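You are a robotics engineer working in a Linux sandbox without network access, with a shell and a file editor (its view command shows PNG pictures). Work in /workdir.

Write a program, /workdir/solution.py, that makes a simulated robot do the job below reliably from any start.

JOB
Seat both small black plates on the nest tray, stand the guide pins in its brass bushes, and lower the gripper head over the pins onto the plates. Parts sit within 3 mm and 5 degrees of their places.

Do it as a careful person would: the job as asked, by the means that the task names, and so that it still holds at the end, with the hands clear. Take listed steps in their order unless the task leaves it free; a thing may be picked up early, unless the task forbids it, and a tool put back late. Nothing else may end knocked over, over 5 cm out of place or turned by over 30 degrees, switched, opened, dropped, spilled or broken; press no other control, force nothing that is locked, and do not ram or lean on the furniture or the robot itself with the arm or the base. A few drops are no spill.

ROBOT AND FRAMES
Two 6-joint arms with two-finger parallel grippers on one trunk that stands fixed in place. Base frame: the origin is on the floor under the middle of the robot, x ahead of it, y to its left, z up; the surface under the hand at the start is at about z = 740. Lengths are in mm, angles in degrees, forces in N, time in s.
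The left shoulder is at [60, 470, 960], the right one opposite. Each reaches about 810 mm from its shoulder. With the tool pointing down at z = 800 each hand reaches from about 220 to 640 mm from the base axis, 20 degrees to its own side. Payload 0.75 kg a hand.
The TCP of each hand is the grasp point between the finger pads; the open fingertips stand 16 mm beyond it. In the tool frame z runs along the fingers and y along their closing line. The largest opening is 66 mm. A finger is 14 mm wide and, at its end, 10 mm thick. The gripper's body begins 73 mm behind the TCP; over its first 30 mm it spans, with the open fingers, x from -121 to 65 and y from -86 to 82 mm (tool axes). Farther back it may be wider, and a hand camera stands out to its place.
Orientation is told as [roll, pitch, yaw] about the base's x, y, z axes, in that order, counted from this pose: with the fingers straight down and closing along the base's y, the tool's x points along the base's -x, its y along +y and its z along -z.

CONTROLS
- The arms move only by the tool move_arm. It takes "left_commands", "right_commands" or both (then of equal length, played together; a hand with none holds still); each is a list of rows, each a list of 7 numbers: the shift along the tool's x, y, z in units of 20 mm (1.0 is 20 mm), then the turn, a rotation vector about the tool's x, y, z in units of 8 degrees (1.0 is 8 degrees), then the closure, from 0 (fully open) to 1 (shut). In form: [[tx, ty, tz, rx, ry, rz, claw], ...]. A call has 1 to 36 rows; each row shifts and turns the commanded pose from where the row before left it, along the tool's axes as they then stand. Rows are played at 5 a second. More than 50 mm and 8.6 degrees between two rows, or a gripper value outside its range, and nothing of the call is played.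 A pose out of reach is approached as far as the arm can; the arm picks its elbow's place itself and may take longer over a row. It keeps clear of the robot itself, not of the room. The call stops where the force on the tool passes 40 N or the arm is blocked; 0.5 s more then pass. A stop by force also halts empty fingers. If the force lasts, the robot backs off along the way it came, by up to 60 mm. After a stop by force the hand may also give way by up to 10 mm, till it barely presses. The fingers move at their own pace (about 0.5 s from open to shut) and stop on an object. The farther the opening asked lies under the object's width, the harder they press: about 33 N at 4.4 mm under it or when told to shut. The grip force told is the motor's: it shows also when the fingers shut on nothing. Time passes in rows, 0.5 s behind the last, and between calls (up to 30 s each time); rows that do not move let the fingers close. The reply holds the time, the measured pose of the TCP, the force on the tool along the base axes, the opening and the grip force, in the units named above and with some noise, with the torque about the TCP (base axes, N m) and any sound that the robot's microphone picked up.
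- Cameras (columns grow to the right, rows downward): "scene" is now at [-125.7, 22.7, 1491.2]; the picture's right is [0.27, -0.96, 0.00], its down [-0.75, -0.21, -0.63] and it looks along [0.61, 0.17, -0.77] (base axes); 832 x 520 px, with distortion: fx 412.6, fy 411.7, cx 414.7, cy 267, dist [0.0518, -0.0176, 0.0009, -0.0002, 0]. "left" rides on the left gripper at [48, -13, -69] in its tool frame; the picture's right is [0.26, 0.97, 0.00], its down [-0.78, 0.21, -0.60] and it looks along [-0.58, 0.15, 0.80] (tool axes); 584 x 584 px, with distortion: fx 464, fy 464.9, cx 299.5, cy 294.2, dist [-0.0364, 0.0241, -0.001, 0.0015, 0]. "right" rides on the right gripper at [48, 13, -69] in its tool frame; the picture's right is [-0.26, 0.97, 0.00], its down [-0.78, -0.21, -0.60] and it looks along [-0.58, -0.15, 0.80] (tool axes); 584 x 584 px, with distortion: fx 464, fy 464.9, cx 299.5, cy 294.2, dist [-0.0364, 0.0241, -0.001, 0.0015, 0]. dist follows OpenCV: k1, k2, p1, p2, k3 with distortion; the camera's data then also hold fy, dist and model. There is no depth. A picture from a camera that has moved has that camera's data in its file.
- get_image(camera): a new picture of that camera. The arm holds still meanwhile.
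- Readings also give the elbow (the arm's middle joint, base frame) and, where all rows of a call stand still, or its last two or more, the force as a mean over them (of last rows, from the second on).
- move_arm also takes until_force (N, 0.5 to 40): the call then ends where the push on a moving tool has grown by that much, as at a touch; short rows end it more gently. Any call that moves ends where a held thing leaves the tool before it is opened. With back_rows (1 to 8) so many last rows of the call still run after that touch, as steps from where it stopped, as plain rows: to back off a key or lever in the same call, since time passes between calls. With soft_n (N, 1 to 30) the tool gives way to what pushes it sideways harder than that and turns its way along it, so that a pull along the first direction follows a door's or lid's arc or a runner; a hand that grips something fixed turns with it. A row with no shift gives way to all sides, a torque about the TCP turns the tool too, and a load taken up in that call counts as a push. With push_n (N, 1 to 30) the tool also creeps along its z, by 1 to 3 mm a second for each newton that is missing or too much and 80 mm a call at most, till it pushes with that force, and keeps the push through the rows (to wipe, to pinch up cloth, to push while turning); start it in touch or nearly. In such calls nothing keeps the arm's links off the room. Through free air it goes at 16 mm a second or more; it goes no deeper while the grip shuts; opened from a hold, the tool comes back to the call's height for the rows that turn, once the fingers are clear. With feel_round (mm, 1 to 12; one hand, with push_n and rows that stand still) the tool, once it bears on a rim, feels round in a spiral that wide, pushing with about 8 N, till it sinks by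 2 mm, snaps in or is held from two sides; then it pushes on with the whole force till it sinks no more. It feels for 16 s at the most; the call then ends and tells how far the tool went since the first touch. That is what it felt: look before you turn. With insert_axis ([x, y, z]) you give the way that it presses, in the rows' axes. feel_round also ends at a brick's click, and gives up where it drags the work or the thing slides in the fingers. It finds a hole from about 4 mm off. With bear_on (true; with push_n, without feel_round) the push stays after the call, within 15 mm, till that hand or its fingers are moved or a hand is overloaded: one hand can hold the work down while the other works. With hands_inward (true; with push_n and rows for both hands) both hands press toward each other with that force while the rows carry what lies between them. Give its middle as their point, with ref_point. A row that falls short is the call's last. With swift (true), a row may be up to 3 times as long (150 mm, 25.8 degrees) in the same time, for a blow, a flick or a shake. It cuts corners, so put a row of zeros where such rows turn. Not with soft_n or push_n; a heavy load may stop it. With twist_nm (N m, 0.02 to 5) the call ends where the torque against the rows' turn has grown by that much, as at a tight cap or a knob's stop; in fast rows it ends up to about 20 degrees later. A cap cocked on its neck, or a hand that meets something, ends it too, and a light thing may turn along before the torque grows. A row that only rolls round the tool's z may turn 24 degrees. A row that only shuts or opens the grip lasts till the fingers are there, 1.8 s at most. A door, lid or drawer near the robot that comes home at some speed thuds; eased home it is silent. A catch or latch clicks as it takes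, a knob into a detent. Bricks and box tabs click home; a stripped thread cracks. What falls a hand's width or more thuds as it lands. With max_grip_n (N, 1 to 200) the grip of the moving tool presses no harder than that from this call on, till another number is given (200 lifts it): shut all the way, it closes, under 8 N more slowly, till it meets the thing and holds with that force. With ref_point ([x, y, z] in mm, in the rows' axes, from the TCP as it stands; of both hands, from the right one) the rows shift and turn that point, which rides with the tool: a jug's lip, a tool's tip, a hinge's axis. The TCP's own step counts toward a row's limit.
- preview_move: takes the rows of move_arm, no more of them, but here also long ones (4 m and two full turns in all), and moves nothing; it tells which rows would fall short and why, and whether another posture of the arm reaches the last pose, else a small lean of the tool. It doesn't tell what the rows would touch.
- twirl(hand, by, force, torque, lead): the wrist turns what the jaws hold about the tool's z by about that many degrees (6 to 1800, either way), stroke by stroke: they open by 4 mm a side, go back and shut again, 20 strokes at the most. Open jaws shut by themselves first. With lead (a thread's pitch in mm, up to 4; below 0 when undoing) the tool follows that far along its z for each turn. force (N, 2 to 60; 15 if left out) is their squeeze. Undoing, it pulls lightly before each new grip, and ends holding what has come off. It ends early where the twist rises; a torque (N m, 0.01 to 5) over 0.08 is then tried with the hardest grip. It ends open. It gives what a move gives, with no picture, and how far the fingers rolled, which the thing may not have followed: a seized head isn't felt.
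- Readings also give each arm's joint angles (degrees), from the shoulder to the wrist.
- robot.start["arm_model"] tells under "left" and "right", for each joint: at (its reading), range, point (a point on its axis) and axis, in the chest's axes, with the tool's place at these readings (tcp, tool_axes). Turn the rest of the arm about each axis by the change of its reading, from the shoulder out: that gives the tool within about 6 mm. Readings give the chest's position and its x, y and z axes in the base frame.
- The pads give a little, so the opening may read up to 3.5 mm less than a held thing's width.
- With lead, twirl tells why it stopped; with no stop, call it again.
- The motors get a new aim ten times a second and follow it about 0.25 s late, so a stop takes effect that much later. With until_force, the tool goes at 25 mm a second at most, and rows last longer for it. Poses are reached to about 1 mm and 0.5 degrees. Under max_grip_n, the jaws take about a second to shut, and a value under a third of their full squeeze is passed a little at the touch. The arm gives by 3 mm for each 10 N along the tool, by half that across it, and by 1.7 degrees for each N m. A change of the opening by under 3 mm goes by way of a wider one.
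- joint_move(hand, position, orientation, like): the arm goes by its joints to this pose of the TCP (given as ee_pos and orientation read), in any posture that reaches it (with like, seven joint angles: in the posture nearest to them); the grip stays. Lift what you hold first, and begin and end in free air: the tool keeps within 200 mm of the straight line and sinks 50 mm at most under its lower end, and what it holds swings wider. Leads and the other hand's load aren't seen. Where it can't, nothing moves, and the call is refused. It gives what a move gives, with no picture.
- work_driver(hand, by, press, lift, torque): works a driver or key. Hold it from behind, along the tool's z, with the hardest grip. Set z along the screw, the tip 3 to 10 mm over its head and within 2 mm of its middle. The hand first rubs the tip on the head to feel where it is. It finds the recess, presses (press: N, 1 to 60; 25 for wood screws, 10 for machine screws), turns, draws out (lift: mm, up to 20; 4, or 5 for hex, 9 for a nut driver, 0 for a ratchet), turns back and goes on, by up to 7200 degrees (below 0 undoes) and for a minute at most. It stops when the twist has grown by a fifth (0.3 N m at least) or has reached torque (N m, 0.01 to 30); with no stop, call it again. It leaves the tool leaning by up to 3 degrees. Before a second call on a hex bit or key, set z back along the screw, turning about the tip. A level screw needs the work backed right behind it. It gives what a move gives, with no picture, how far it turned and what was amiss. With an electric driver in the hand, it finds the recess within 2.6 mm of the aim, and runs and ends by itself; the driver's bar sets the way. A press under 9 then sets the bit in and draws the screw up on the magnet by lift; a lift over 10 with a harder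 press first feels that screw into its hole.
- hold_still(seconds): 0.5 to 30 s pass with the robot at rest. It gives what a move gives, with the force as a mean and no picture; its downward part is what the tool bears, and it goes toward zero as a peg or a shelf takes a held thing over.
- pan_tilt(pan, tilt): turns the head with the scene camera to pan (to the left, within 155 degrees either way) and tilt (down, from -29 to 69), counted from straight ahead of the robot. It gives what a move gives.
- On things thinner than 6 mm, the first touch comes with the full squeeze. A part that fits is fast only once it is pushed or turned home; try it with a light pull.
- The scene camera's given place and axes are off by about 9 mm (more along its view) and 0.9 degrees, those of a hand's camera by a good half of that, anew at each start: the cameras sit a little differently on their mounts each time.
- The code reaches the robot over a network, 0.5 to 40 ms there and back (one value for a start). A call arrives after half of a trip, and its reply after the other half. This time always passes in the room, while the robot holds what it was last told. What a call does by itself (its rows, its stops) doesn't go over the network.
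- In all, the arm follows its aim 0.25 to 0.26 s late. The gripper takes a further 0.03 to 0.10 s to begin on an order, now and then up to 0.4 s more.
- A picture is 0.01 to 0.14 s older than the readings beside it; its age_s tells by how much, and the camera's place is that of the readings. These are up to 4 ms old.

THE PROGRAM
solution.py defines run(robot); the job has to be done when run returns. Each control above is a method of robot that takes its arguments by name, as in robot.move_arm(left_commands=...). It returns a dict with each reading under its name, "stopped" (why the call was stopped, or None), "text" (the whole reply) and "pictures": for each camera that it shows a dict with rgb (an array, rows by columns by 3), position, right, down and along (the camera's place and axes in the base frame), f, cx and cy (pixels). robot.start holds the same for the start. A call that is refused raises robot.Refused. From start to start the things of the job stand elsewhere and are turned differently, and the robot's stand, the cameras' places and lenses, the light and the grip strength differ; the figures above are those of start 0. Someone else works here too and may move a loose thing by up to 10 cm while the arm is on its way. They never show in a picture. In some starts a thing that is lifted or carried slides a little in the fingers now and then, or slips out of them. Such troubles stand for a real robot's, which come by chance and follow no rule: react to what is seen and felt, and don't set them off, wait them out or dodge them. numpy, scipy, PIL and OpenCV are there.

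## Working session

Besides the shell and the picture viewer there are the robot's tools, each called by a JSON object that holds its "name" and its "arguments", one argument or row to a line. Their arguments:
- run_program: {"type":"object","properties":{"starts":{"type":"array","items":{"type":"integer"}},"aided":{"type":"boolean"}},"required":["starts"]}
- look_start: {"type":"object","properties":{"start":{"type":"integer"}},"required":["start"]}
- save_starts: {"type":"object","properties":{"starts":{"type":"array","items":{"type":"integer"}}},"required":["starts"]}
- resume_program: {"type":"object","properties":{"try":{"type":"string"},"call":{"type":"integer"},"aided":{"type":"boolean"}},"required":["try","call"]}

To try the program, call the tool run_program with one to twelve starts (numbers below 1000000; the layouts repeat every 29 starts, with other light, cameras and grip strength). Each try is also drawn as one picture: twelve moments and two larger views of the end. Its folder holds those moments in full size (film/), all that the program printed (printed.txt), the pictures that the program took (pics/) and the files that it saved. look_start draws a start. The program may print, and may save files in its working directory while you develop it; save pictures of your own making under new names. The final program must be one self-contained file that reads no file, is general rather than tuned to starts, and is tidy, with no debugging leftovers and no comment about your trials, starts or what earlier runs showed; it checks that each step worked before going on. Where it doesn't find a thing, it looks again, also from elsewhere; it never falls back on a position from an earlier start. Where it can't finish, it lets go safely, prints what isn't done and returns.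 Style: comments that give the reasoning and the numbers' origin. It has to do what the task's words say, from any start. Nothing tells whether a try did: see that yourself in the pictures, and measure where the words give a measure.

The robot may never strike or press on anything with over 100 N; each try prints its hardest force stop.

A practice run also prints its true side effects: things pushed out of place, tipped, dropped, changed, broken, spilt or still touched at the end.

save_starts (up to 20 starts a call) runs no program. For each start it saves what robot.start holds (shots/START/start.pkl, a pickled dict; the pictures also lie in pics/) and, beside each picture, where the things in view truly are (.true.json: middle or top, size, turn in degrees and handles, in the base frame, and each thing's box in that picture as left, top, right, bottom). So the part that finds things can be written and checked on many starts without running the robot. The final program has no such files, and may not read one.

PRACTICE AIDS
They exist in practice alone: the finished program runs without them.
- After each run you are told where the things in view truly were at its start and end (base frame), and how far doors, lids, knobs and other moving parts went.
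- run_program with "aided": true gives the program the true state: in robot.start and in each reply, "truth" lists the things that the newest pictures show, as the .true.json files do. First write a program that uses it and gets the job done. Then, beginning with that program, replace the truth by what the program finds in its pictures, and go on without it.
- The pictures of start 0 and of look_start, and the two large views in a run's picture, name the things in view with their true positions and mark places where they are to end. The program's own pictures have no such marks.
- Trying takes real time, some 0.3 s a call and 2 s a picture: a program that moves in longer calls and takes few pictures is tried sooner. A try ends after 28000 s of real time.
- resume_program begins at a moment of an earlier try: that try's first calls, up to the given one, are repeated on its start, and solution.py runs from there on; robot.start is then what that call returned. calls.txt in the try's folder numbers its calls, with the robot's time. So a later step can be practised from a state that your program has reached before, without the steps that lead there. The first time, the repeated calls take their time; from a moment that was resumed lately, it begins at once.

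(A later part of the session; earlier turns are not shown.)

```bash
cd /workdir && cat src/16_vision.py src/17_find.py src/18_hand.py
```

```text
# ---------------------------------------------------------------- pictures

class View:
    """A picture with the lens's distortion taken out, and the pose of its camera."""

    def __init__(self, shot, camera):
        self.focal, self.centre = np.array([shot["f"], shot["fy"]]), np.array([shot["cx"], shot["cy"]])
        K = np.array([[shot["f"], 0, shot["cx"]], [0, shot["fy"], shot["cy"]], [0, 0, 1]])
        self.size = np.array(shot["rgb"].shape[1::-1])
        maps = cv2.initUndistortRectifyMap(K, np.array(shot["dist"], float), None, K, self.size, cv2.CV_32FC1)
        self.rgb = cv2.remap(shot["rgb"], *maps, cv2.INTER_CUBIC, borderMode=cv2.BORDER_REPLICATE)
        self.smooth = cv2.GaussianBlur(self.rgb.astype("f4"), (0, 0), 0.7)
        self.camera = camera
        self.uncover()

    def at(self, camera):
        view = copy.copy(self)
        view.camera = camera
        return view

    def busy(self):
        """Where there is print, an edge or colour. What a plate mirrors is blurred and grey, and stays under half of this."""
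        sharp = np.abs(cv2.Laplacian(cv2.GaussianBlur(self.smooth.mean(2), (0, 0), 0.7), cv2.CV_32F)) > 2
        return sharp | (np.ptp(self.smooth, axis=2) > 0.25 * self.smooth.max(2) + 8)

    def uncover(self):
        self.clear = np.zeros(self.size[::-1], "u1")  # where the picture isn't covered by a hand
        self.clear[4:-4, 4:-4] = 1

    def cover(self, corners, margin=7):
        """Blank out a convex body, given by its corners in the camera's frame."""
        near = 4.0
        front, back = corners[corners[:, 2] >= near], corners[corners[:, 2] < near]
        cuts = [a + (b - a) * (a[2] - near) / (a[2] - b[2]) for a in front for b in back]
        if len(front):
            hull = cv2.convexHull(self.project(np.array([*front, *cuts]), np.eye(4)).round().astype("i4"))
            cv2.fillConvexPoly(self.clear, hull, 0)
            cv2.polylines(self.clear, [hull], True, 0, 2 * margin)

    def project(self, points, to_camera=None):
        p = carry(inverse(self.camera) if to_camera is None else to_camera, points)
        return p[..., :2] / np.maximum(p[..., 2:], 1) * self.focal + self.centre

    def rays(self, pixels):
        flat = (np.asarray(pixels, float) - self.centre) / self.focal
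        return np.concatenate([flat, np.ones_like(flat[..., :1])], -1) @ self.camera[:3, :3].T

    def shows(self, pixels):
        u, v = np.moveaxis(np.clip(pixels.round(), 0, self.size - 1).astype(int), -1, 0)
        return self.clear[v, u] > 0

    def colours(self, pixels):
        return cv2.remap(self.smooth, np.atleast_3d(pixels).astype("f4"), None, cv2.INTER_LINEAR)

    def seek(self, pixels, normals, is_line, reach):
        """The clearest edges (or dark lines) along each pixel's normal: how far off, and how clear (0 to 1)."""
        steps = np.arange(-reach - 2.5, reach + 2.6, 0.5)
        track = pixels[:, None] + normals[:, None] * steps[:, None]
        along = (normals[:, ::-1] * (-1, 1))[:, None]
        profile = sum(self.colours(track + k * along) for k in (-1, 0, 1)) / 3
        grey = profile.mean(2)
        contrast = np.linalg.norm(profile[:, 5:-3] - profile[:, 3:-5], axis=2)
        groove = np.minimum(grey[:, 8:], grey[:, :-8]) / 2 + (grey[:, 8:] + grey[:, :-8]) / 4 - grey[:, 4:-4]
        strength = np.where(is_line[:, None], groove, contrast)
        before, at, after = strength[:, :-2], strength[:, 1:-1], strength[:, 2:]
        peaks = np.where((at >= before) & (at > after) & (at > FAINTEST_EDGE), at, 0)
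        offsets = steps[5:-5] + (before - after) / np.minimum(before - 2 * at + after, -1e-6) / 4
        best = np.arange(len(pixels))[:, None], np.argsort(-peaks)[:, :4]
        return np.clip(offsets[best], -reach, reach), peaks[best] / (peaks[best] + 2 * FAINTEST_EDGE)

    def in_sight(self, points, to_camera, others, margin=0.0):
        """The pixels of a shape's points, and which of them no hand or other thing hides."""
        pixels = self.project(points, to_camera)
        seen = self.shows(pixels)
        for other in others if seen.any() else ():
            seen &= ~other.hides(self.camera[:3, 3], carry(self.camera @ to_camera, points), margin)
        return pixels, seen

    def marred(self, shape, to_camera, others):
        """For each of a shape's blank points in sight, whether it is busy in the picture."""
        pixels, seen = self.in_sight(shape.facing(inverse(to_camera)[:3, 3]).blank, to_camera, others, 3.0)
        return self.busy[tuple(pixels[seen].round().astype(int).T[::-1])]

    def match(self, shape, to_camera, reach, others=()):
        """A shape's edge points in sight, their pixels and normals, and the edges seen near each."""
        eye = inverse(to_camera)[:3, 3]
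        points, tangents, is_line = shape.facing(eye).edges(eye)
        pixels, seen = self.in_sight(points, to_camera, others)
        points, pixels = points[seen], pixels[seen]
        normals = unit(self.project(points + 0.1 * tangents[seen], to_camera) - pixels)[:, ::-1] * (1, -1)
        edges = self.seek(pixels, normals, is_line[seen], reach) if seen.any() else np.zeros((2, 0, 4))
        return points, pixels, normals, *edges


FAINTEST_EDGE = 4.0  # grey levels over a pixel; the cameras' grain stays under this once smoothed


def fit(shape, views, placed, spread, reaches, others=()):
    """Pull a shape's edges onto those in the views. Returns the best numbers x and their covariance.

    placed(x) gives the shape's pose in each camera, and x is expected to be zero within spread.
    Edges are sought within each of the reaches (pixels) in turn. A bevel or a shadow puts a
    second edge beside the right one, so each round climbs from many starts and keeps the best.
    """
    x, prior = np.zeros(len(spread)), np.diag(1 / np.array(spread, float) ** 2)
    starts = np.random.default_rng(0).normal(size=(24, len(x))) * np.linspace(0, 1.5, 24)[:, None] ** 0.5
    for reach in reaches:
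        poses, parts = [placed(x + 1e-3 * e) for e in np.eye(len(x))], []
        for i, (view, T) in enumerate(zip(views, placed(x))):
            points, pixels, normals, offsets, clear = view.match(shape, T, reach, others)
            moved = np.array([view.project(points, p[i]) for p in poses]) - pixels
            parts.append([a[clear[:, 0] > 0] for a in ((moved * normals).sum(2).T / 1e-3, offsets, clear)])
        J, offsets, clear = (np.vstack(part).astype("f4") for part in zip(*parts))
        width, worth = max(reach / 5, 0.6), 0.2  # neighbouring points err alike: five are worth one
        scatter = np.linalg.inv(J.T @ J * len(x) / (len(J) + 1) / (0.4 * reach) ** 2 + prior)
        steps = starts @ np.linalg.cholesky(scatter).T
        climb = np.linalg.inv(0.7 * worth * J.T @ J / width ** 2 + prior)
        for _ in range(12):
            misses = (offsets.T[:, None] - steps.astype("f4") @ J.T) / np.float32(width)
            likely = clear.T[:, None] * np.exp(-0.5 * np.minimum(misses ** 2, 40))
            total = likely.sum(0) + np.float32(0.15)  # a point may also have no edge of its own
            merit = worth * np.log(total).sum(1) - 0.5 * (x + steps) ** 2 @ prior.diagonal()
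            steps = steps + (worth / width * ((likely * misses).sum(0) / total) @ J - (x + steps) @ prior) @ climb
        x = x + steps[merit.argmax()]
    weight = 1 - 0.15 / total[merit.argmax()]
    return x, np.linalg.inv(J.T @ (J * weight[:, None]) + prior)


def agreement(thing, views, others=()):
    """The share of a thing's edge points in sight that lie on an edge in the views, and their number.

    Blank points that are busy count against it: a nest or a case has much the outline of a plate,
    but a fifth of its face or more is busy.
    """
    hits, marred = [], []
    for view in views:
        to_camera = inverse(view.camera) @ thing.pose
        offsets, clear = view.match(thing.shape, to_camera, 2.0, others)[3:]
        hits += list(((np.abs(offsets) < 1) & (clear > 0)).any(1))
        marred += list(view.marred(thing.shape, to_camera, others))
    return sum(hits) / (len(hits) + 5) - 1.5 * sum(marred) / (len(marred) + 100), len(hits)


def refine(thing, views, reaches=(10, 5, 2.5), spread=(8, 8, 8, 8, 8, 8), others=()):
    """The thing at the pose near its own that fits the views best.

    Of several views each may be aimed a little off, as the joint readings are rounded.
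    """
    pivot, slack = shift(thing.middle), [0.15, 0.15] * len(views) if len(views) > 1 else []

    def moved(x):
        return pivot @ nudge(x) @ inverse(pivot) @ thing.pose

    def cameras(x):
        return [view.camera @ turn(*x[6 + 2 * i:8 + 2 * i], 0) if slack else view.camera for i, view in enumerate(views)]

    x, _ = fit(thing.shape, views, lambda x: [inverse(camera) @ moved(x) for camera in cameras(x)],
               [*spread, *slack], reaches, others)
    found = Thing(thing.shape, moved(x))
    found.score, found.support = agreement(found, [view.at(camera) for view, camera in zip(views, cameras(x))], others)
    return found


class EdgeMap:
    """A grid over the bench: how well the views agree on a level edge, by direction, height and place.

    An edge in a picture may lie at any height along its line of sight, but only at its true
    height does it fall into the same cell from all sides.
    """
    CELL = np.array([3.0, 3.0, 4.0])
    DIRECTIONS = 16

    def __init__(self, views, low, high):
        self.low = np.array(low, float)
        self.count = np.ceil((high - self.low) / self.CELL).astype(int) + 1
        nx, ny, nz = self.count
        centres = self.low + self.CELL * np.moveaxis(np.mgrid[:nx:2, :ny:2, :nz], 0, -1)
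        total, seen = np.zeros((self.DIRECTIONS, nx, ny, nz), "f4"), np.full((nx, ny, nz), 0.8, "f4")
        for view in views:
            total += self.edges(view)
            seen += view.shows(view.project(centres)).repeat(2, 0).repeat(2, 1)[:nx, :ny]
        # Print and clutter have edges in all directions; taking off the mean keeps them from fitting anything.
        total = (total - total.mean(0)) / seen
        self.grid = np.ascontiguousarray(np.moveaxis(100 * total, 3, 1)).astype("i2")

    def edges(self, view):
        dx, dy = (cv2.Sobel(view.smooth, cv2.CV_32F, *order) for order in ((1, 0), (0, 1)))
        thin = cv2.Canny(dx.astype("i2"), dy.astype("i2"), 4 * FAINTEST_EDGE, 8 * FAINTEST_EDGE, L2gradient=True)
        v, u = np.nonzero(thin * view.clear)
        colour = (dx[v, u] ** 2 + dy[v, u] ** 2).argmax(1)
        pixels, tangents = np.c_[u, v], unit(np.c_[-dy[v, u, colour], dx[v, u, colour]])
        rays = view.rays(pixels)
        direction = self.direction(np.cross(np.cross(rays, view.rays(pixels + tangents)), UP))
        eye, heights = view.camera[:3, 3], self.low[2] + self.CELL[2] * np.arange(self.count[2])
        length = (heights[:, None] - eye[2]) / np.minimum(rays[:, 2], -1e-3)
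        cells = np.round((eye + length[..., None] * rays - self.low) / self.CELL).astype(int)
        inside = ((cells >= 0) & (cells < self.count)).all(2) & (length > 0)
        hits = np.zeros((self.DIRECTIONS, *self.count), "u1")
        hits[(np.broadcast_to(direction, inside.shape)[inside], *cells[inside].T)] = 100
        flat = hits.reshape(-1, *self.count[1:])
        hits = np.maximum(flat, cv2.dilate(flat, np.ones((3, 3))) // 10 * 7).reshape(hits.shape)
        hits = np.maximum(hits, np.maximum(np.roll(hits, 1, 0), np.roll(hits, -1, 0)) // 10 * 7)
        return hits * np.float32(0.01)

    def direction(self, tangents):
        half_turns = np.arctan2(tangents[:, 1], tangents[:, 0]) / np.pi
        return np.round(half_turns * self.DIRECTIONS).astype(int) % self.DIRECTIONS

    def erase(self, thing):
        """Take out the edges of a thing that is known."""
        for solid in thing.shape.solids:
            cells = np.round((carry(thing.pose, solid.corners) - self.low) / self.CELL).astype("i4")
            inside = cv2.fillConvexPoly(np.zeros(self.count[:2], "u1"), cv2.convexHull(cells[:, 1::-1].copy()), 1)
            self.grid[:, max(cells[:, 2].min() - 3, 0):cells[:, 2].max() + 1, cv2.dilate(inside, None) > 0] = 0

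    def search(self, shape, rests, count, yaws=(0, 360), apart=12.0):
        """The likeliest poses of a shape, best first. rests are its poses but for x, y and yaw.

        Its edges count in four groups, one for each side, and all have to fit: else any long
        line, such as a mat's border, would pass for half a thing.
        """
        size = np.linalg.norm(shape.corners - shape.middle, axis=1).max()
        pad, (nx, ny, nz) = int(size / self.CELL[0]) + 2, self.count
        grid = np.pad(self.grid, ((0, 0), (0, 0), (pad, pad), (pad, pad)))
        best, which, tried = np.zeros((nx, ny), "f4"), np.zeros((nx, ny), int), []
        for rest in rests:
            rest = shift(-carry(rest, shape.middle) * (1, 1, 0)) @ rest
            points, tangents, _ = shape.edges(carry(inverse(rest), (0, 0, 3000)))
            points, tangents = carry(rest, points), tangents @ rest[:3, :3].T
            sides = np.where(np.abs(tangents[:, 0]) > 0.7, points[:, 1] > 0, 2 + (points[:, 0] > 0))
            groups = [np.flatnonzero((sides == side) & (np.abs(tangents[:, 2]) < 0.5)) for side in range(4)]
            groups = [group[::len(group) // 22 + 1] for group in groups if len(group)]
            for yaw in np.arange(*yaws, np.degrees(1.6 * self.CELL[0] / size)):
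                T, product = turn(0, 0, yaw), np.ones((nx, ny), "f4")
                cells = np.round((carry(T, points) - UP * self.low[2]) / self.CELL).astype(int) + (pad, pad, 0)
                directions = self.direction(tangents @ T[:3, :3].T)
                for group in groups:
                    total = np.zeros((nx, ny), "i2")
                    for (x, y, z), d in zip(cells[group].tolist(), directions[group].tolist()):
                        if 0 <= z < nz:
                            total += grid[d, z, x:x + nx, y:y + ny]
                    product *= np.maximum(total * np.float32(0.01 / len(group)), 0) + 0.03
                product **= 1 / len(groups)
                which[product > best] = len(tried)
                np.maximum(best, product, out=best)
                tried.append(T @ rest)
        found = []
        for _ in range(count):
            x, y = map(int, np.unravel_index(best.argmax(), best.shape))
            place = shift(*(self.low + self.CELL * (x, y, 0))[:2])
            found.append(Thing(shape, place @ tried[which[x, y]], best[x, y]))
            cv2.circle(best, (y, x), int(apart / self.CELL[0]), 0, -1)
        return found


# ---------------------------------------------------------------- finding things

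def resting(shape, height, about_x=0.0, about_y=0.0):
    """A shape's pose with its middle at a height over the bench, and tilted."""
    return shift(0, 0, TABLE + height) @ turn(about_x, about_y, 0) @ shift(-shape.middle)


# How each thing may lie. A plate may be propped on a rib or a case by its end or by its side.
RESTS = {
    HEAD: [resting(HEAD, 45.4), resting(HEAD, 49, 0, 5), resting(HEAD, 53), resting(HEAD, 20, 90)],
    PLATE: [resting(PLATE, z) for z in (4, 20)] + [resting(PLATE, 12, 0, 11), resting(PLATE, 16, 0, 17),
                                                   resting(PLATE, 13, 21), resting(PLATE, 8, 8)],
    PIN: [resting(PIN, 6, 0, 90)],
    **{shape: [shift(0, 0, TABLE)] for shape in (BLOCK, CASE, REST, STAND)}}
# And after a fall: anyhow on the tray or on other things.
ODD_RESTS = {
    HEAD: [resting(HEAD, z, *tilt) for z in (24, 32, 40, 50, 58) for tilt in ((90, 0), (70, 0), (110, 0), (90, 10), (90, -10))]
    + [resting(HEAD, z, *tilt) for z in (52, 60, 68, 76, 82) for tilt in ((0, 0), (0, 12), (20, 0))],
    PLATE: [resting(PLATE, z, *tilt) for z in range(12, 45, 4) for tilt in ((0, 0), (0, 10), (0, 22), (15, 0), (35, 0))],
    PIN: [resting(PIN, z, 0, 90 + tilt) for z in range(10, 45, 4) for tilt in (0, 10, 20, 30)]}


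def grounded(thing):
    """The thing, raised if its fit has sunk it into the bench."""
    thing.pose = shift(0, 0, max(TABLE - thing.corners[:, 2].min(), 0)) @ thing.pose
    return thing


def either_way_up(thing, views, reaches, spread, others):
    """Like refine. A plate has one outline from both sides, so if it fits poorly it is tried the other way up."""
    fits = [refine(thing, views, reaches, spread, others)]
    if thing.shape is PLATE and fits[0].score < 0.86:
        fits.append(refine(Thing(PLATE, thing.pose @ FLIP), views, reaches, spread, others))
    return max(fits, key=lambda found: found.score + 0.03 * (found.pose[2, 2] > 0))


def showing(thing, views, most=5):
    """The views that show a thing best: much of it, and from near."""
    shares = [view.shows(view.project(thing.corners)).mean() for view in views]
    worth = [share / np.linalg.norm(view.camera[:3, 3] - thing.middle) for share, view in zip(shares, views)]
    return [views[i] for i in np.argsort(worth)[::-1] if shares[i] > 0.4][:most]


def find(shape, rests, edges, views, others, doubted, least):
    """The thing of this shape that fits the views best, or None if none scores at least so much.

    In the edge map's best guesses, real things have 0.75 to 0.98 of their edges borne out,
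    and mistaken ones seldom over 0.6. Where a mistake was made before, it takes more.
    """
    spread = (6, 6, 4, 8, 8, 6) if shape in (HEAD, PLATE, PIN) else (6, 6, 1, 0.3, 0.3, 6)
    best = Thing(shape, np.eye(4), least)
    for guess in edges.search(shape, rests, 12):
        near = showing(guess, views)
        if best.score < 0.85 and near:
            found = either_way_up(guess, near, (8, 4, 2), spread, others)
            sunk = min(other.shape.distance(carry(inverse(other.pose), found.cloud)) for other in others) < -5
            sights = unit(found.middle - [view.camera[:3, 3] for view in near])  # along these it can't be told from another
            known = any(other.shape is shape and np.linalg.norm(np.cross(sights, other.middle - found.middle), axis=1).max() < 8
                        for other in others + (doubted if found.score < 0.8 else []))
            if found.score > best.score and found.support > 80 and not sunk and not known:
                best = found
    return best if best.score > least else None


# ---------------------------------------------------------------- the hand, in the tool frame

OPENING = 66.0
FINGERTIP = 16.0
PAD = 7.5  # half a pad's width, from touching the bench with the hand leaning either way


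def finger_section(z, width, side):
    """A finger's corners at one z. It is a wedge, measured in the hand cameras' pictures."""
    back = FINGERTIP - max(z, -40.0)
    return [(x, side * (width / 2 + y), z) for x in (-1.4 - 0.36 * back, 8.4 + 0.22 * back)
            for y in (0.0, 1.9 + 0.45 * back)]


def fingers(width):
    """The two fingers, with the edges that stand out against the bench in the hand's own pictures."""
    solids, edges = [], []
    for side in (1, -1):
        solids.append(Solid([c for z in (FINGERTIP, -40, -73) for c in finger_section(z, width, side)]))
        y, z = width / 2 - 0.15, FINGERTIP - 0.4
        edges += [segment((8.4, side * y, z), (-1.4, side * y, z), 10),
                  segment((-1.4, side * y, z), (-12.2, side * (y + 3), z - 30), 25),
                  segment((8.4, side * (y + 1.9), z), (12.2, side * (y + 10.9), z - 20), 20)]
    return Shape("fingers", solids, edges), Shape("fingers' edges", [Solid(np.eye(4)[:, :3])], edges)


@functools.lru_cache
def finger_points(width):
    """Points all over both fingers, on their pads, and on the lobes at their roots."""
    sections = np.array([finger_section(z, width, side) for side in (1, -1) for z in (16, 13, 10, *range(6, -73, -6))])
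    lobes = [lattice((34, side * width / 2, -62), (34, side * (width / 2 + 26), -38), 13) for side in (1, -1)]
    pads = [lattice((-PAD, side * width / 2, 4), (0, side * (width / 2 + 2), FINGERTIP), 4) for side in (1, -1)]
    return np.vstack([(sections + np.roll(sections, k, 1)).reshape(-1, 3) / 2 for k in range(3)] + lobes + pads)


# Within the spans that the task gives: the rail, the bracket on one side of it, the camera
# on the other, and the wrist behind them.
HAND_BOXES = [((-26, -86, -112), (26, 86, -73)), ((-121, -32, -150), (-26, 32, -95)),
              ((26, -28, -92), (67, 28, -58)), ((-40, -40, -235), (40, 40, -112))]
HAND_POINTS = np.vstack([lattice(low, high, 18) for low, high in HAND_BOXES])


def camera_mount(side):
    """The hand camera, as given in the task."""
    s = 1 if side == "left" else -1
    axes = [[0.256 * s, -0.7758, -0.5768], [0.9667, 0.2055 * s, 0.1527 * s], [0.0, -0.5966, 0.8025]]
    return pose(Rotation.from_matrix(axes).as_matrix(), (48, -13 * s, -69))
```

```bash
cd /workdir && cat src/19_linkage.py src/20_arm.py src/30_room.py
```

```text
# ---------------------------------------------------------------- an arm's kinematics
# Lengths and joint ranges are those of robot.start["arm_model"].

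SHOULDER = {"left": np.array([60.0, 470.0, 960.0]), "right": np.array([60.0, -470.0, 960.0])}
UPPER_ARM, FOREARM, HAND = np.array([60.0, 0.0, 300.0]), 300.0, 199.7
# The ranges less a margin. The elbow is straight at 11 degrees and the wrist at 0: near these
# a small step of the tool takes a large one of the joints.
JOINT_MIN = np.array([-170, -100, 26, -120, 14, -170])
JOINT_MAX = np.array([170, 68, 168, 120, 122, 170])
# The mass (kg) that the upper arm, the forearm and the hand each carry at their end, for an arm of this build.
CARRIED = np.array([2.08, 1.21, 0.41])
# The shoulder holds any load, but raises only so much moment (kg m): briskly, surely if slowly, and at best.
EASY_MOMENT, SURE_MOMENT, MOST_MOMENT = 1.05, 1.12, 1.2


class Linkage:
    """An arm and its camera as they truly are: as given, but for errors that differ at each start."""
    # The usual size of these errors: the shoulder's pose, the joints' zeros, the camera's mount.
    ERRORS = np.array([6, 2.5, 1.5, 0.25, 0.45, 0.01, 0.7, 0.5, 0.5, 2.5, 2.5, 2.5, 3, 3, 7, 0.4, 0.4, 0.4])

    def __init__(self, side):
        self.side = side
        # The arms mirror each other, so the joints that turn about a link count the other way on the left.
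        self.sense = np.array([-1, 1, 1, -1, 1, -1]) if side == "left" else np.ones(6)
        self.given_mount = camera_mount(side)
        self.tune(np.zeros(18))

    def tune(self, errors):
        self.errors = errors
        self.base = shift(SHOULDER[self.side]) @ nudge(errors[:6])
        self.offsets = errors[6:12]
        self.mount = self.given_mount @ nudge(errors[12:])

    def links(self, q):
        """Elbow, wrist and tool pose at the true joint angles q."""
        a = np.radians(q) * self.sense
        R = self.base[:3, :3] @ about_z(a[0]) @ about_y(a[1])
        elbow = self.base[:3, 3] + R @ UPPER_ARM
        R = R @ about_y(a[2])
        wrist = elbow + FOREARM * R[:, 2]
        R = R @ about_z(a[3]) @ about_y(a[4]) @ about_z(a[5])
        return elbow, wrist, pose(R, wrist + HAND * R[:, 2])

    def forward(self, q):
        return self.links(q)[2]

    def moment(self, q, load):
        """What the arm and its load (a thing in the tool frame, or None) weigh on the shoulder."""
        elbow, wrist, tool = self.links(q)
        links = np.diff([self.base[:3, 3], elbow, wrist, tool[:3, 3]], axis=0)
        lever = CARRIED @ links + (WEIGHTS[load.shape] * (carry(tool, load.middle) - self.base[:3, 3]) if load else 0)
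        return lever[:2] @ unit((links[0] + links[1])[:2]) / 1000

    def eye(self, reading):
        """The camera's pose at these joint readings."""
        return self.forward(reading + self.offsets) @ self.mount

    def solve(self, T, slack=0.0):
        """True joint angles, elbow up, for a tool pose; None where it is out of comfortable reach."""
        x, y, z = ((T[:3, 3] - HAND * T[:3, 2] - self.base[:3, 3]) @ self.base[:3, :3]).tolist()
        d, upper, kink = math.hypot(x, y, z), math.hypot(*UPPER_ARM), math.atan2(UPPER_ARM[0], UPPER_ARM[2])
        if not 50 < d < upper + FOREARM:
            return None
        waist = math.atan2(y, x)
        shoulder = math.acos(z / d) - math.acos((upper ** 2 + d ** 2 - FOREARM ** 2) / (2 * upper * d)) - kink
        elbow = math.pi + kink - math.acos((upper ** 2 + FOREARM ** 2 - d ** 2) / (2 * upper * FOREARM))
        M = (self.base[:3, :3] @ about_z(waist) @ about_y(shoulder + elbow)).T @ T[:3, :3]
        wrist = math.atan2(M[1, 2], M[0, 2]), math.acos(min(max(M[2, 2], -1), 1)), math.atan2(M[2, 1], -M[2, 0])
        q = np.degrees([waist, shoulder, elbow, *wrist]) * self.sense
        inside = (q - self.offsets >= JOINT_MIN - slack) & (q - self.offsets <= JOINT_MAX + slack)
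        return q if inside.all() else None


# ---------------------------------------------------------------- moving an arm

# How far the arm's weight drags the shoulder and elbow below their aim.
SAG = np.array([0.0, 0.6, 0.35, 0.0, 0.0, 0.0])
# What a miss counts: sideways in full, height and tilt little, as things are set down by feel,
# and a degree of yaw what it makes at the head's bushes.
MISS_WEIGHTS = np.array([1.0, 1.0, 0.3, 0.6, 0.6, 1.5])
TOUCH = 10.0  # N: over what friction mostly puts into the force reading during a short move


class Arm(Linkage):
    """One arm, moved in true poses."""

    def __init__(self, robot, side):
        super().__init__(side)
        self.robot, self.given = robot, Linkage(side)
        self.wound = np.zeros(6)  # how far each joint's aim is ahead of it, within the dead band
        self.claw = 0.0
        self.load = None  # what the hand holds, with its pose in the tool frame
        self.holding = 0.0  # the opening when it was gripped
        self.take(robot.start)

    def take(self, reply):
        self.reply = reply
        # The third of the seven joints is fixed. The angles are less noisy than the pose reading.
        self.reading = np.delete(np.array(reply[self.side + "_joint angles"], float), 2)
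        self.width = reply[self.side + "_gripper_width"]
        self.force = np.array(reply[self.side + "_force"], float)
        return reply

    @property
    def q(self):
        return self.reading + self.offsets

    @property
    def tool(self):
        return self.forward(self.q)

    @property
    def cloud(self):
        """Points on the hand and its load."""
        return np.vstack([HAND_POINTS, finger_points(self.width)] + ([self.load.cloud] if self.load else []))

    def lost(self):
        """Whether the fingers have shut on the place of what they held."""
        return self.load is not None and self.width < min(self.holding - 4, 6)

    def dead_band(self, q):
        """Half the play that friction gives each joint, from stepping the arm to and fro.

        The shoulder's grows with the load on it, and so with the hand's distance.
        """
        distance = np.linalg.norm((self.forward(q)[:3, 3] - SHOULDER[self.side])[:2])
        return np.array([0.12, 0.22 + 0.00105 * distance, 0.42, 0.1, 0.1, 0.1])

    def rest(self):
        """Wait till the joints stand still."""
        for _ in range(8):
            before = self.reading
            self.take(self.robot.hold_still(seconds=0.5))
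            if np.abs(self.reading - before).max() < 0.15:
                return

    def send(self, rows, **options):
        return self.take(self.robot.move_arm(**{self.side + "_commands": rows}, **options))

    def play(self, path, rest=1, **options):
        """Run through true joint angles. Each joint is aimed a dead band ahead, so that it follows.

        Rows count from the commanded pose, which is never told, so they are built as steps from
        where the arm is read to be. Returns False if the move was stopped.
        """
        begin = last = self.q
        aim, rows = self.given.forward(self.reading + self.wound - SAG), []
        for q in path:
            band, shoulder = self.dead_band(q), (last + self.wound)[1]
            self.wound = np.clip(self.wound + 15 * (q - last), -band, band)
            goal = self.given.forward(q - self.offsets + self.wound - SAG)
            step = numbers(inverse(aim) @ goal)
            rise = (shoulder - (q + self.wound)[1]) / 0.4 if self.moment(last, self.load) > EASY_MOMENT else 0
            parts = int(max(np.linalg.norm(step[:3]) / 48, np.linalg.norm(step[3:]) / 8.4, rise)) + 1
            for i in range(parts):
                row = numbers(inverse(nudge(step * i / parts)) @ nudge(step * (i + 1) / parts))
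                rows.append([*map(float, row / [20, 20, 20, 8, 8, 8]), self.claw])
            last, aim = q, goal
        rows += [[0.0] * 6 + [self.claw]] * rest
        for first in range(0, len(rows), 36):
            if self.send(rows[first:first + 36], **options)["stopped"]:
                self.wound = np.zeros(6)
                return False
        if np.abs(last - begin).max() < 3:
            self.wound = np.clip(self.wound + last - self.q, -band, band)
        return True

    def line(self, goal, step=25.0, **options):
        """Go straight to a pose, step mm a row."""
        here = self.tool
        spin = numbers(goal @ inverse(here))[3:]
        way = goal[:3, 3] - here[:3, 3]
        count = int(max(np.linalg.norm(way) / step, np.linalg.norm(spin) / 6)) + 1
        path = [self.solve(shift(here[:3, 3] + way * t) @ turn(spin * t) @ pose(here[:3, :3]), slack=8)
                for t in np.arange(1, count + 1) / count]
        if any(q is None for q in path):
            raise Mishap("a straight move leaves the %s arm's reach" % self.side)
        return self.play(path, **options)

    def lift(self, height):
        """Go straight up to a height. Where the shoulder is overloaded the elbow does it, and the hand tilts a little."""
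        for _ in range(3):
            here, path = self.tool, [self.q]
            across = unit(np.cross(UP, here[:3, 3] - SHOULDER[self.side]))
            for z in np.linspace(here[2, 3], height, int(abs(height - here[2, 3]) / 8) + 2)[1:]:
                tilts = (self.solve(shift(*here[:2, 3], z) @ turn(across * tilt) @ pose(here[:3, :3]), slack=8)
                         for tilt in np.arange(0, 20, 0.25))
                path += itertools.islice((q for q in tilts if q is not None and self.manages(path[-1], q)), 1)
            if height - here[2, 3] < 5 or len(path) == 1 or not self.play(path[1:]):
                return

    def withdraw(self, distance):
        """Back away along the fingers; where the reach ends, straight up."""
        here = self.tool
        way = (self.solve(here @ shift(0, 0, -back), slack=8) for back in np.arange(distance, 0, -10)[::-1])
        self.play(list(itertools.takewhile(lambda q: q is not None, way)) or [self.q])
        self.lift(here[2, 3] - distance * here[2, 2] - 5)

    def manages(self, begin, end, moment=SURE_MOMENT):
        """Whether the shoulder is strong enough for this small step."""
        return end[1] > begin[1] - 0.02 or self.moment(end, self.load) < moment

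    def miss(self, q, goal, point):
        T = self.forward(q)
        return MISS_WEIGHTS * np.r_[carry(T, point) - carry(goal, point), numbers(T @ inverse(goal))[3:]]

    def correct(self, goal, point, **options):
        """One step toward a pose near by, for a point of the tool's frame.

        The big joints stick, so they are left alone when nearly right, and the wrist makes up for them.
        """
        q, want = self.q, self.solve(goal, slack=8)
        if want is None:
            raise Mishap("a place lies beyond the %s arm's reach" % self.side)
        q = np.where(np.abs(want - q) > (0.12, 0.17, 0.22, 0, 0, 0), want, q)
        q[3:] = least_squares(lambda wrist: self.miss(np.r_[q[:3], wrist], goal, point), q[3:], max_nfev=4).x
        return self.play([q], **options)

    def settle(self, goal, point=(0, 0, 0), tolerance=0.8, tries=8):
        """Take out what friction left over."""
        for _ in range(tries):
            if np.linalg.norm(self.miss(self.q, goal, point)) < tolerance or not self.correct(goal, point):
                return

    def sink(self, goal, point=(0, 0, 0)):
        """Go down to a pose, or till something is in the way. Returns whether it has got there, or nearly.

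        Friction too can stop the hand, so it tries harder as long as that brings it on.
        """
        for force in (TOUCH, 1.5 * TOUCH, 2 * TOUCH):
            before = carry(self.tool, point)[2]
            self.line(goal, step=4, until_force=force)
            height = carry(self.tool, point)[2]
            note('  sink', self.miss(self.q, goal, point) / MISS_WEIGHTS, self.force)  # DEV
            if height < carry(goal, point)[2] + 3.5:
                return True
            if self.lost() or force > TOUCH and height > before - 1:
                break
        return False

    def feel(self, radius):
        """Press the load down lightly and feel round for its hole. Returns whether it sank or is held from the sides."""
        self.send([[0.0] * 6 + [self.claw]] * 3, push_n=5, feel_round=radius, insert_axis=(-self.tool[2, :3]).tolist())
        self.wound = np.zeros(6)
        return "it sank" in (self.reply["stopped"] or "")

    def open(self, width, **options):
        self.claw = float(np.clip(1 - width / OPENING, 0, 1))
        self.send([[0.0] * 6 + [self.claw]] * 3, **options)

    def swing(self, q, step=40.0):
        """Go to the joint angles q, all joints together, starting and ending gently."""
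        begin = self.q
        poses = [self.forward(begin + (q - begin) * t) for t in np.linspace(0, 1, 9)]
        length, turned = np.sum([gap(a, b) for a, b in zip(poses, poses[1:])], axis=0)
        count = int(max(length / step, turned / 7)) + 2
        pace = np.minimum(np.minimum(np.arange(count) + 1, count - np.arange(count)), 2.0)
        return self.play([begin + (q - begin) * t for t in np.cumsum(pace) / pace.sum()], rest=2)


# ---------------------------------------------------------------- keeping clear of things

FAR = 2000.0
# What stands round the work area, as boxes (x from, x to, y from, y to, height) from the tray's middle,
# measured in the pictures: the wall, a sign on the right, the valves, their base and their leads.
BOXES = [(540, FAR, -FAR, FAR, 900), (328, FAR, -FAR, -440, 320), (144, 290, 224, FAR, 53), (130, 300, 206, FAR, 13),
         (-FAR, 130, 188, FAR, 18)]
SIGN = [(x, y, z) for x, z in ((328, 0), (528, 330), (FAR, 330), (FAR, 0)) for y in (143, FAR)]  # it leans back
PLATFORM = (200.0, 95.0)  # the robot's own deck: its front edge, and its height over the bench


def furniture(tray):
    """The fixed things, as the corners of convex bodies."""
    bodies = [lattice((x0, y0, 0), (x1, y1, height), 3 * FAR) for x0, x1, y0, y1, height in BOXES] + [np.array(SIGN)]
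    return ([body + (*tray.pose[:2, 3], TABLE) for body in bodies]
            + [lattice((-FAR, -FAR, TABLE), (PLATFORM[0], FAR, TABLE + PLATFORM[1]), 3 * FAR)]
            + [cylinder(250, 0, 60).corners + shoulder for shoulder in SHOULDER.values()])


class Relief:
    """The height of what stands on the bench, on a grid. A hand is free while it stays above it."""
    CELL, LOW, HIGH = 2.0, np.array([0.0, -800.0]), np.array([1000.0, 800.0])

    def __init__(self, things, bodies=()):
        self.height = np.full(self.cells(self.HIGH)[::-1], TABLE, "f4")
        self.grown = {}
        for corners in [carry(thing.pose, solid.corners) for thing in things for solid in thing.shape.solids] + list(bodies):
            self.add(corners)

    def cells(self, points):
        return np.round((points[..., :2] - self.LOW) / self.CELL).astype("i4")

    def add(self, corners):
        """Raise the grid to the top of a convex body."""
        inside = cv2.fillConvexPoly(np.zeros(self.height.shape, "u1"), cv2.convexHull(self.cells(corners)), 1)
        rows, columns = np.nonzero(inside)
        planes = Solid(corners).planes
        planes = planes[planes[:, 2] > 0.5]
        places = np.c_[columns, rows] * self.CELL + self.LOW
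        top = ((-planes[:, 3] - places @ planes[:, :2].T) / planes[:, 2]).min(1, initial=corners[:, 2].max())
        self.height[rows, columns] = np.maximum(self.height[rows, columns], top)

    def under(self, points, margin):
        """The greatest height within margin of each point."""
        if margin not in self.grown:
            size = 2 * round(margin / self.CELL) + 1
            self.grown[margin] = cv2.dilate(self.height, cv2.getStructuringElement(cv2.MORPH_ELLIPSE, (size, size)))
        cells = np.clip(self.cells(points), 0, np.array(self.height.shape[::-1]) - 1)
        return self.grown[margin][cells[..., 1], cells[..., 0]]

    def clearance(self, points, margin, floor=0.0):
        """How far the points stay above all that is within margin, and above a floor over the bench."""
        return float((points[..., 2] - np.maximum(self.under(points, margin), TABLE + floor)).min())


def arm_points(arm, q, cloud):
    """The hand's cloud at these joint angles, and points along the underside of the forearm."""
    elbow, wrist, tool = arm.links(q)
    return np.vstack([carry(tool, cloud), np.linspace(wrist, elbow, 8)[:-2] - 40 * UP])


def levelled(thing):
    """A thing's pose, turned about its middle onto its nearest side and set on the bench."""
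    axis = max([*thing.pose[:3, :3].T, *-thing.pose[:3, :3].T], key=lambda axis: axis[2])
    T = shift(thing.middle) @ turn(unit(np.cross(axis, UP)) * angle(axis, UP)) @ shift(-thing.middle) @ thing.pose
    return shift(0, 0, TABLE - carry(T, thing.shape.corners)[:, 2].min()) @ T


class Ways:
    """Free ways for an arm, with what it holds, from where it is."""

    def __init__(self, arm, relief, moment=SURE_MOMENT):
        self.arm, self.relief, self.moment, self.cloud = arm, relief, moment, arm.cloud
        if arm.load and arm.load.shape is PIN:  # it may have slid down unseen
            self.cloud = np.vstack([self.cloud, arm.load.cloud - 20 * arm.tool[2, :3]])

    def room(self, q, margin, floor=0.0):
        return self.relief.clearance(arm_points(self.arm, q, self.cloud), margin, floor)

    def free(self, a, b, margin, least, floor=0.0):
        path = np.linspace(a, b, int(np.abs(b - a) @ (1, 1, 1, 0.4, 0.4, 0.25)) + 2)
        return (all(self.arm.manages(*step, self.moment) for step in zip(path, path[1:]))
                and all(self.room(q, margin, floor) >= least for q in path))

    def raised(self, q, floor, outward):
        """Postures over q that are well clear. Raising the shoulder, and folding the elbow if need be, lifts any hand."""
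        least = min(self.room(q, 6) - 2, 6)
        options = [q + (0, -lift, fold * lift, 0, -fold * lift / 2, 0) for lift in (0, 3, 6, 10, 15, 22, 30, 40)
                   for fold in ((0, 1) if lift else (0,))]
        return [o for o in options if o[2] < JOINT_MAX[2] and self.room(o, 16, floor) >= 16
                and self.free(*(q, o)[::1 if outward else -1], 6, least)]

    def unburdened(self):
        """Ways to where the shoulder can rise: up by the elbow, then the hand tucked in by the wrist and the elbow."""
        arm, least = self.arm, min(self.room(self.arm.q, 6) - 2, 6)
        ways = itertools.product(range(0, 36, 5), range(0, 80, 8), range(0, 25, 6))
        for up, tuck, fold in sorted(ways, key=lambda way: np.dot(way, (2, 1, 2))):
            high = arm.q + (0, 0, -up, 0, up, 0)
            tucked = high + (0, 0, fold, 0, tuck, 0)
            if (high[2] > 16 and tucked[4] < JOINT_MAX[4] + 6 and arm.moment(tucked, arm.load) < self.moment - 0.01
                    and self.free(arm.q, high, 6, least) and self.free(high, tucked, 6, least)
                    and (not tuck or self.room(tucked, 16) > 25)):
                yield [high, tucked]

    def route(self, end, floor):
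        """Joint angles to pass on the way to end, or None.

        The first and last stretch may be as tight as the ends are; the rest stays above floor.
        """
        landings = self.raised(end, floor, False)
        for first in itertools.islice(self.unburdened(), 6):
            ways = itertools.product(self.raised(first[-1], floor, True), landings)
            for a, b in sorted(ways, key=lambda way: np.abs(way[0] - first[-1]).sum() + np.abs(way[1] - end).sum()):
                if self.free(a, b, 16, 16, floor):
                    way = [self.arm.q, *first, a, b, end]
                    return [q for before, q in zip(way, way[1:]) if (q != before).any()] or [end]
        return None

    def skims(self, T):
        """Whether the load can lie on the bench at this tool pose, clear of other things and in reach."""
        points = carry(T, self.cloud)
        points[:, 2] = np.maximum(points[:, 2] - 8, TABLE)
        return self.relief.clearance(points, 10) > -0.5 and self.arm.solve(T, slack=4) is not None

    def haul(self):
        """The best way to draw the load in along the bench, or None if none eases the shoulder.

        It is the joint angles to swing aside to, and the tool's poses from there down and inward.
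        """
        arm, least, best = self.arm, np.inf, None
        for swing in range(-24, 25, 3):
            aside = arm.q + (swing, 0, 0, 0, 0, 0)
            begin = levelled(Thing(arm.load.shape, arm.forward(aside) @ arm.load.pose)) @ inverse(arm.load.pose)
            if not self.skims(begin) or swing and not self.free(arm.q, aside, 8, 6):
                continue
            for bearing in range(-60, 61, 15):
                inward = about_z(np.radians(bearing)) @ unit((SHOULDER[arm.side] - begin[:3, 3]) * (1, 1, 0))
                for distance in range(10, 200, 10):
                    end = shift(inward * distance) @ begin
                    if not self.skims(end):
                        break
                    moments = [arm.moment(arm.solve(T, slack=4), arm.load) for T in (begin, end)]
                    cost = max(moments[1], EASY_MOMENT - 0.03) + distance / 4000 + abs(swing) / 1000
                    if moments[1] < moments[0] - 0.04 and cost < least:
                        least, best = cost, (aside, begin, end)
        return best
```

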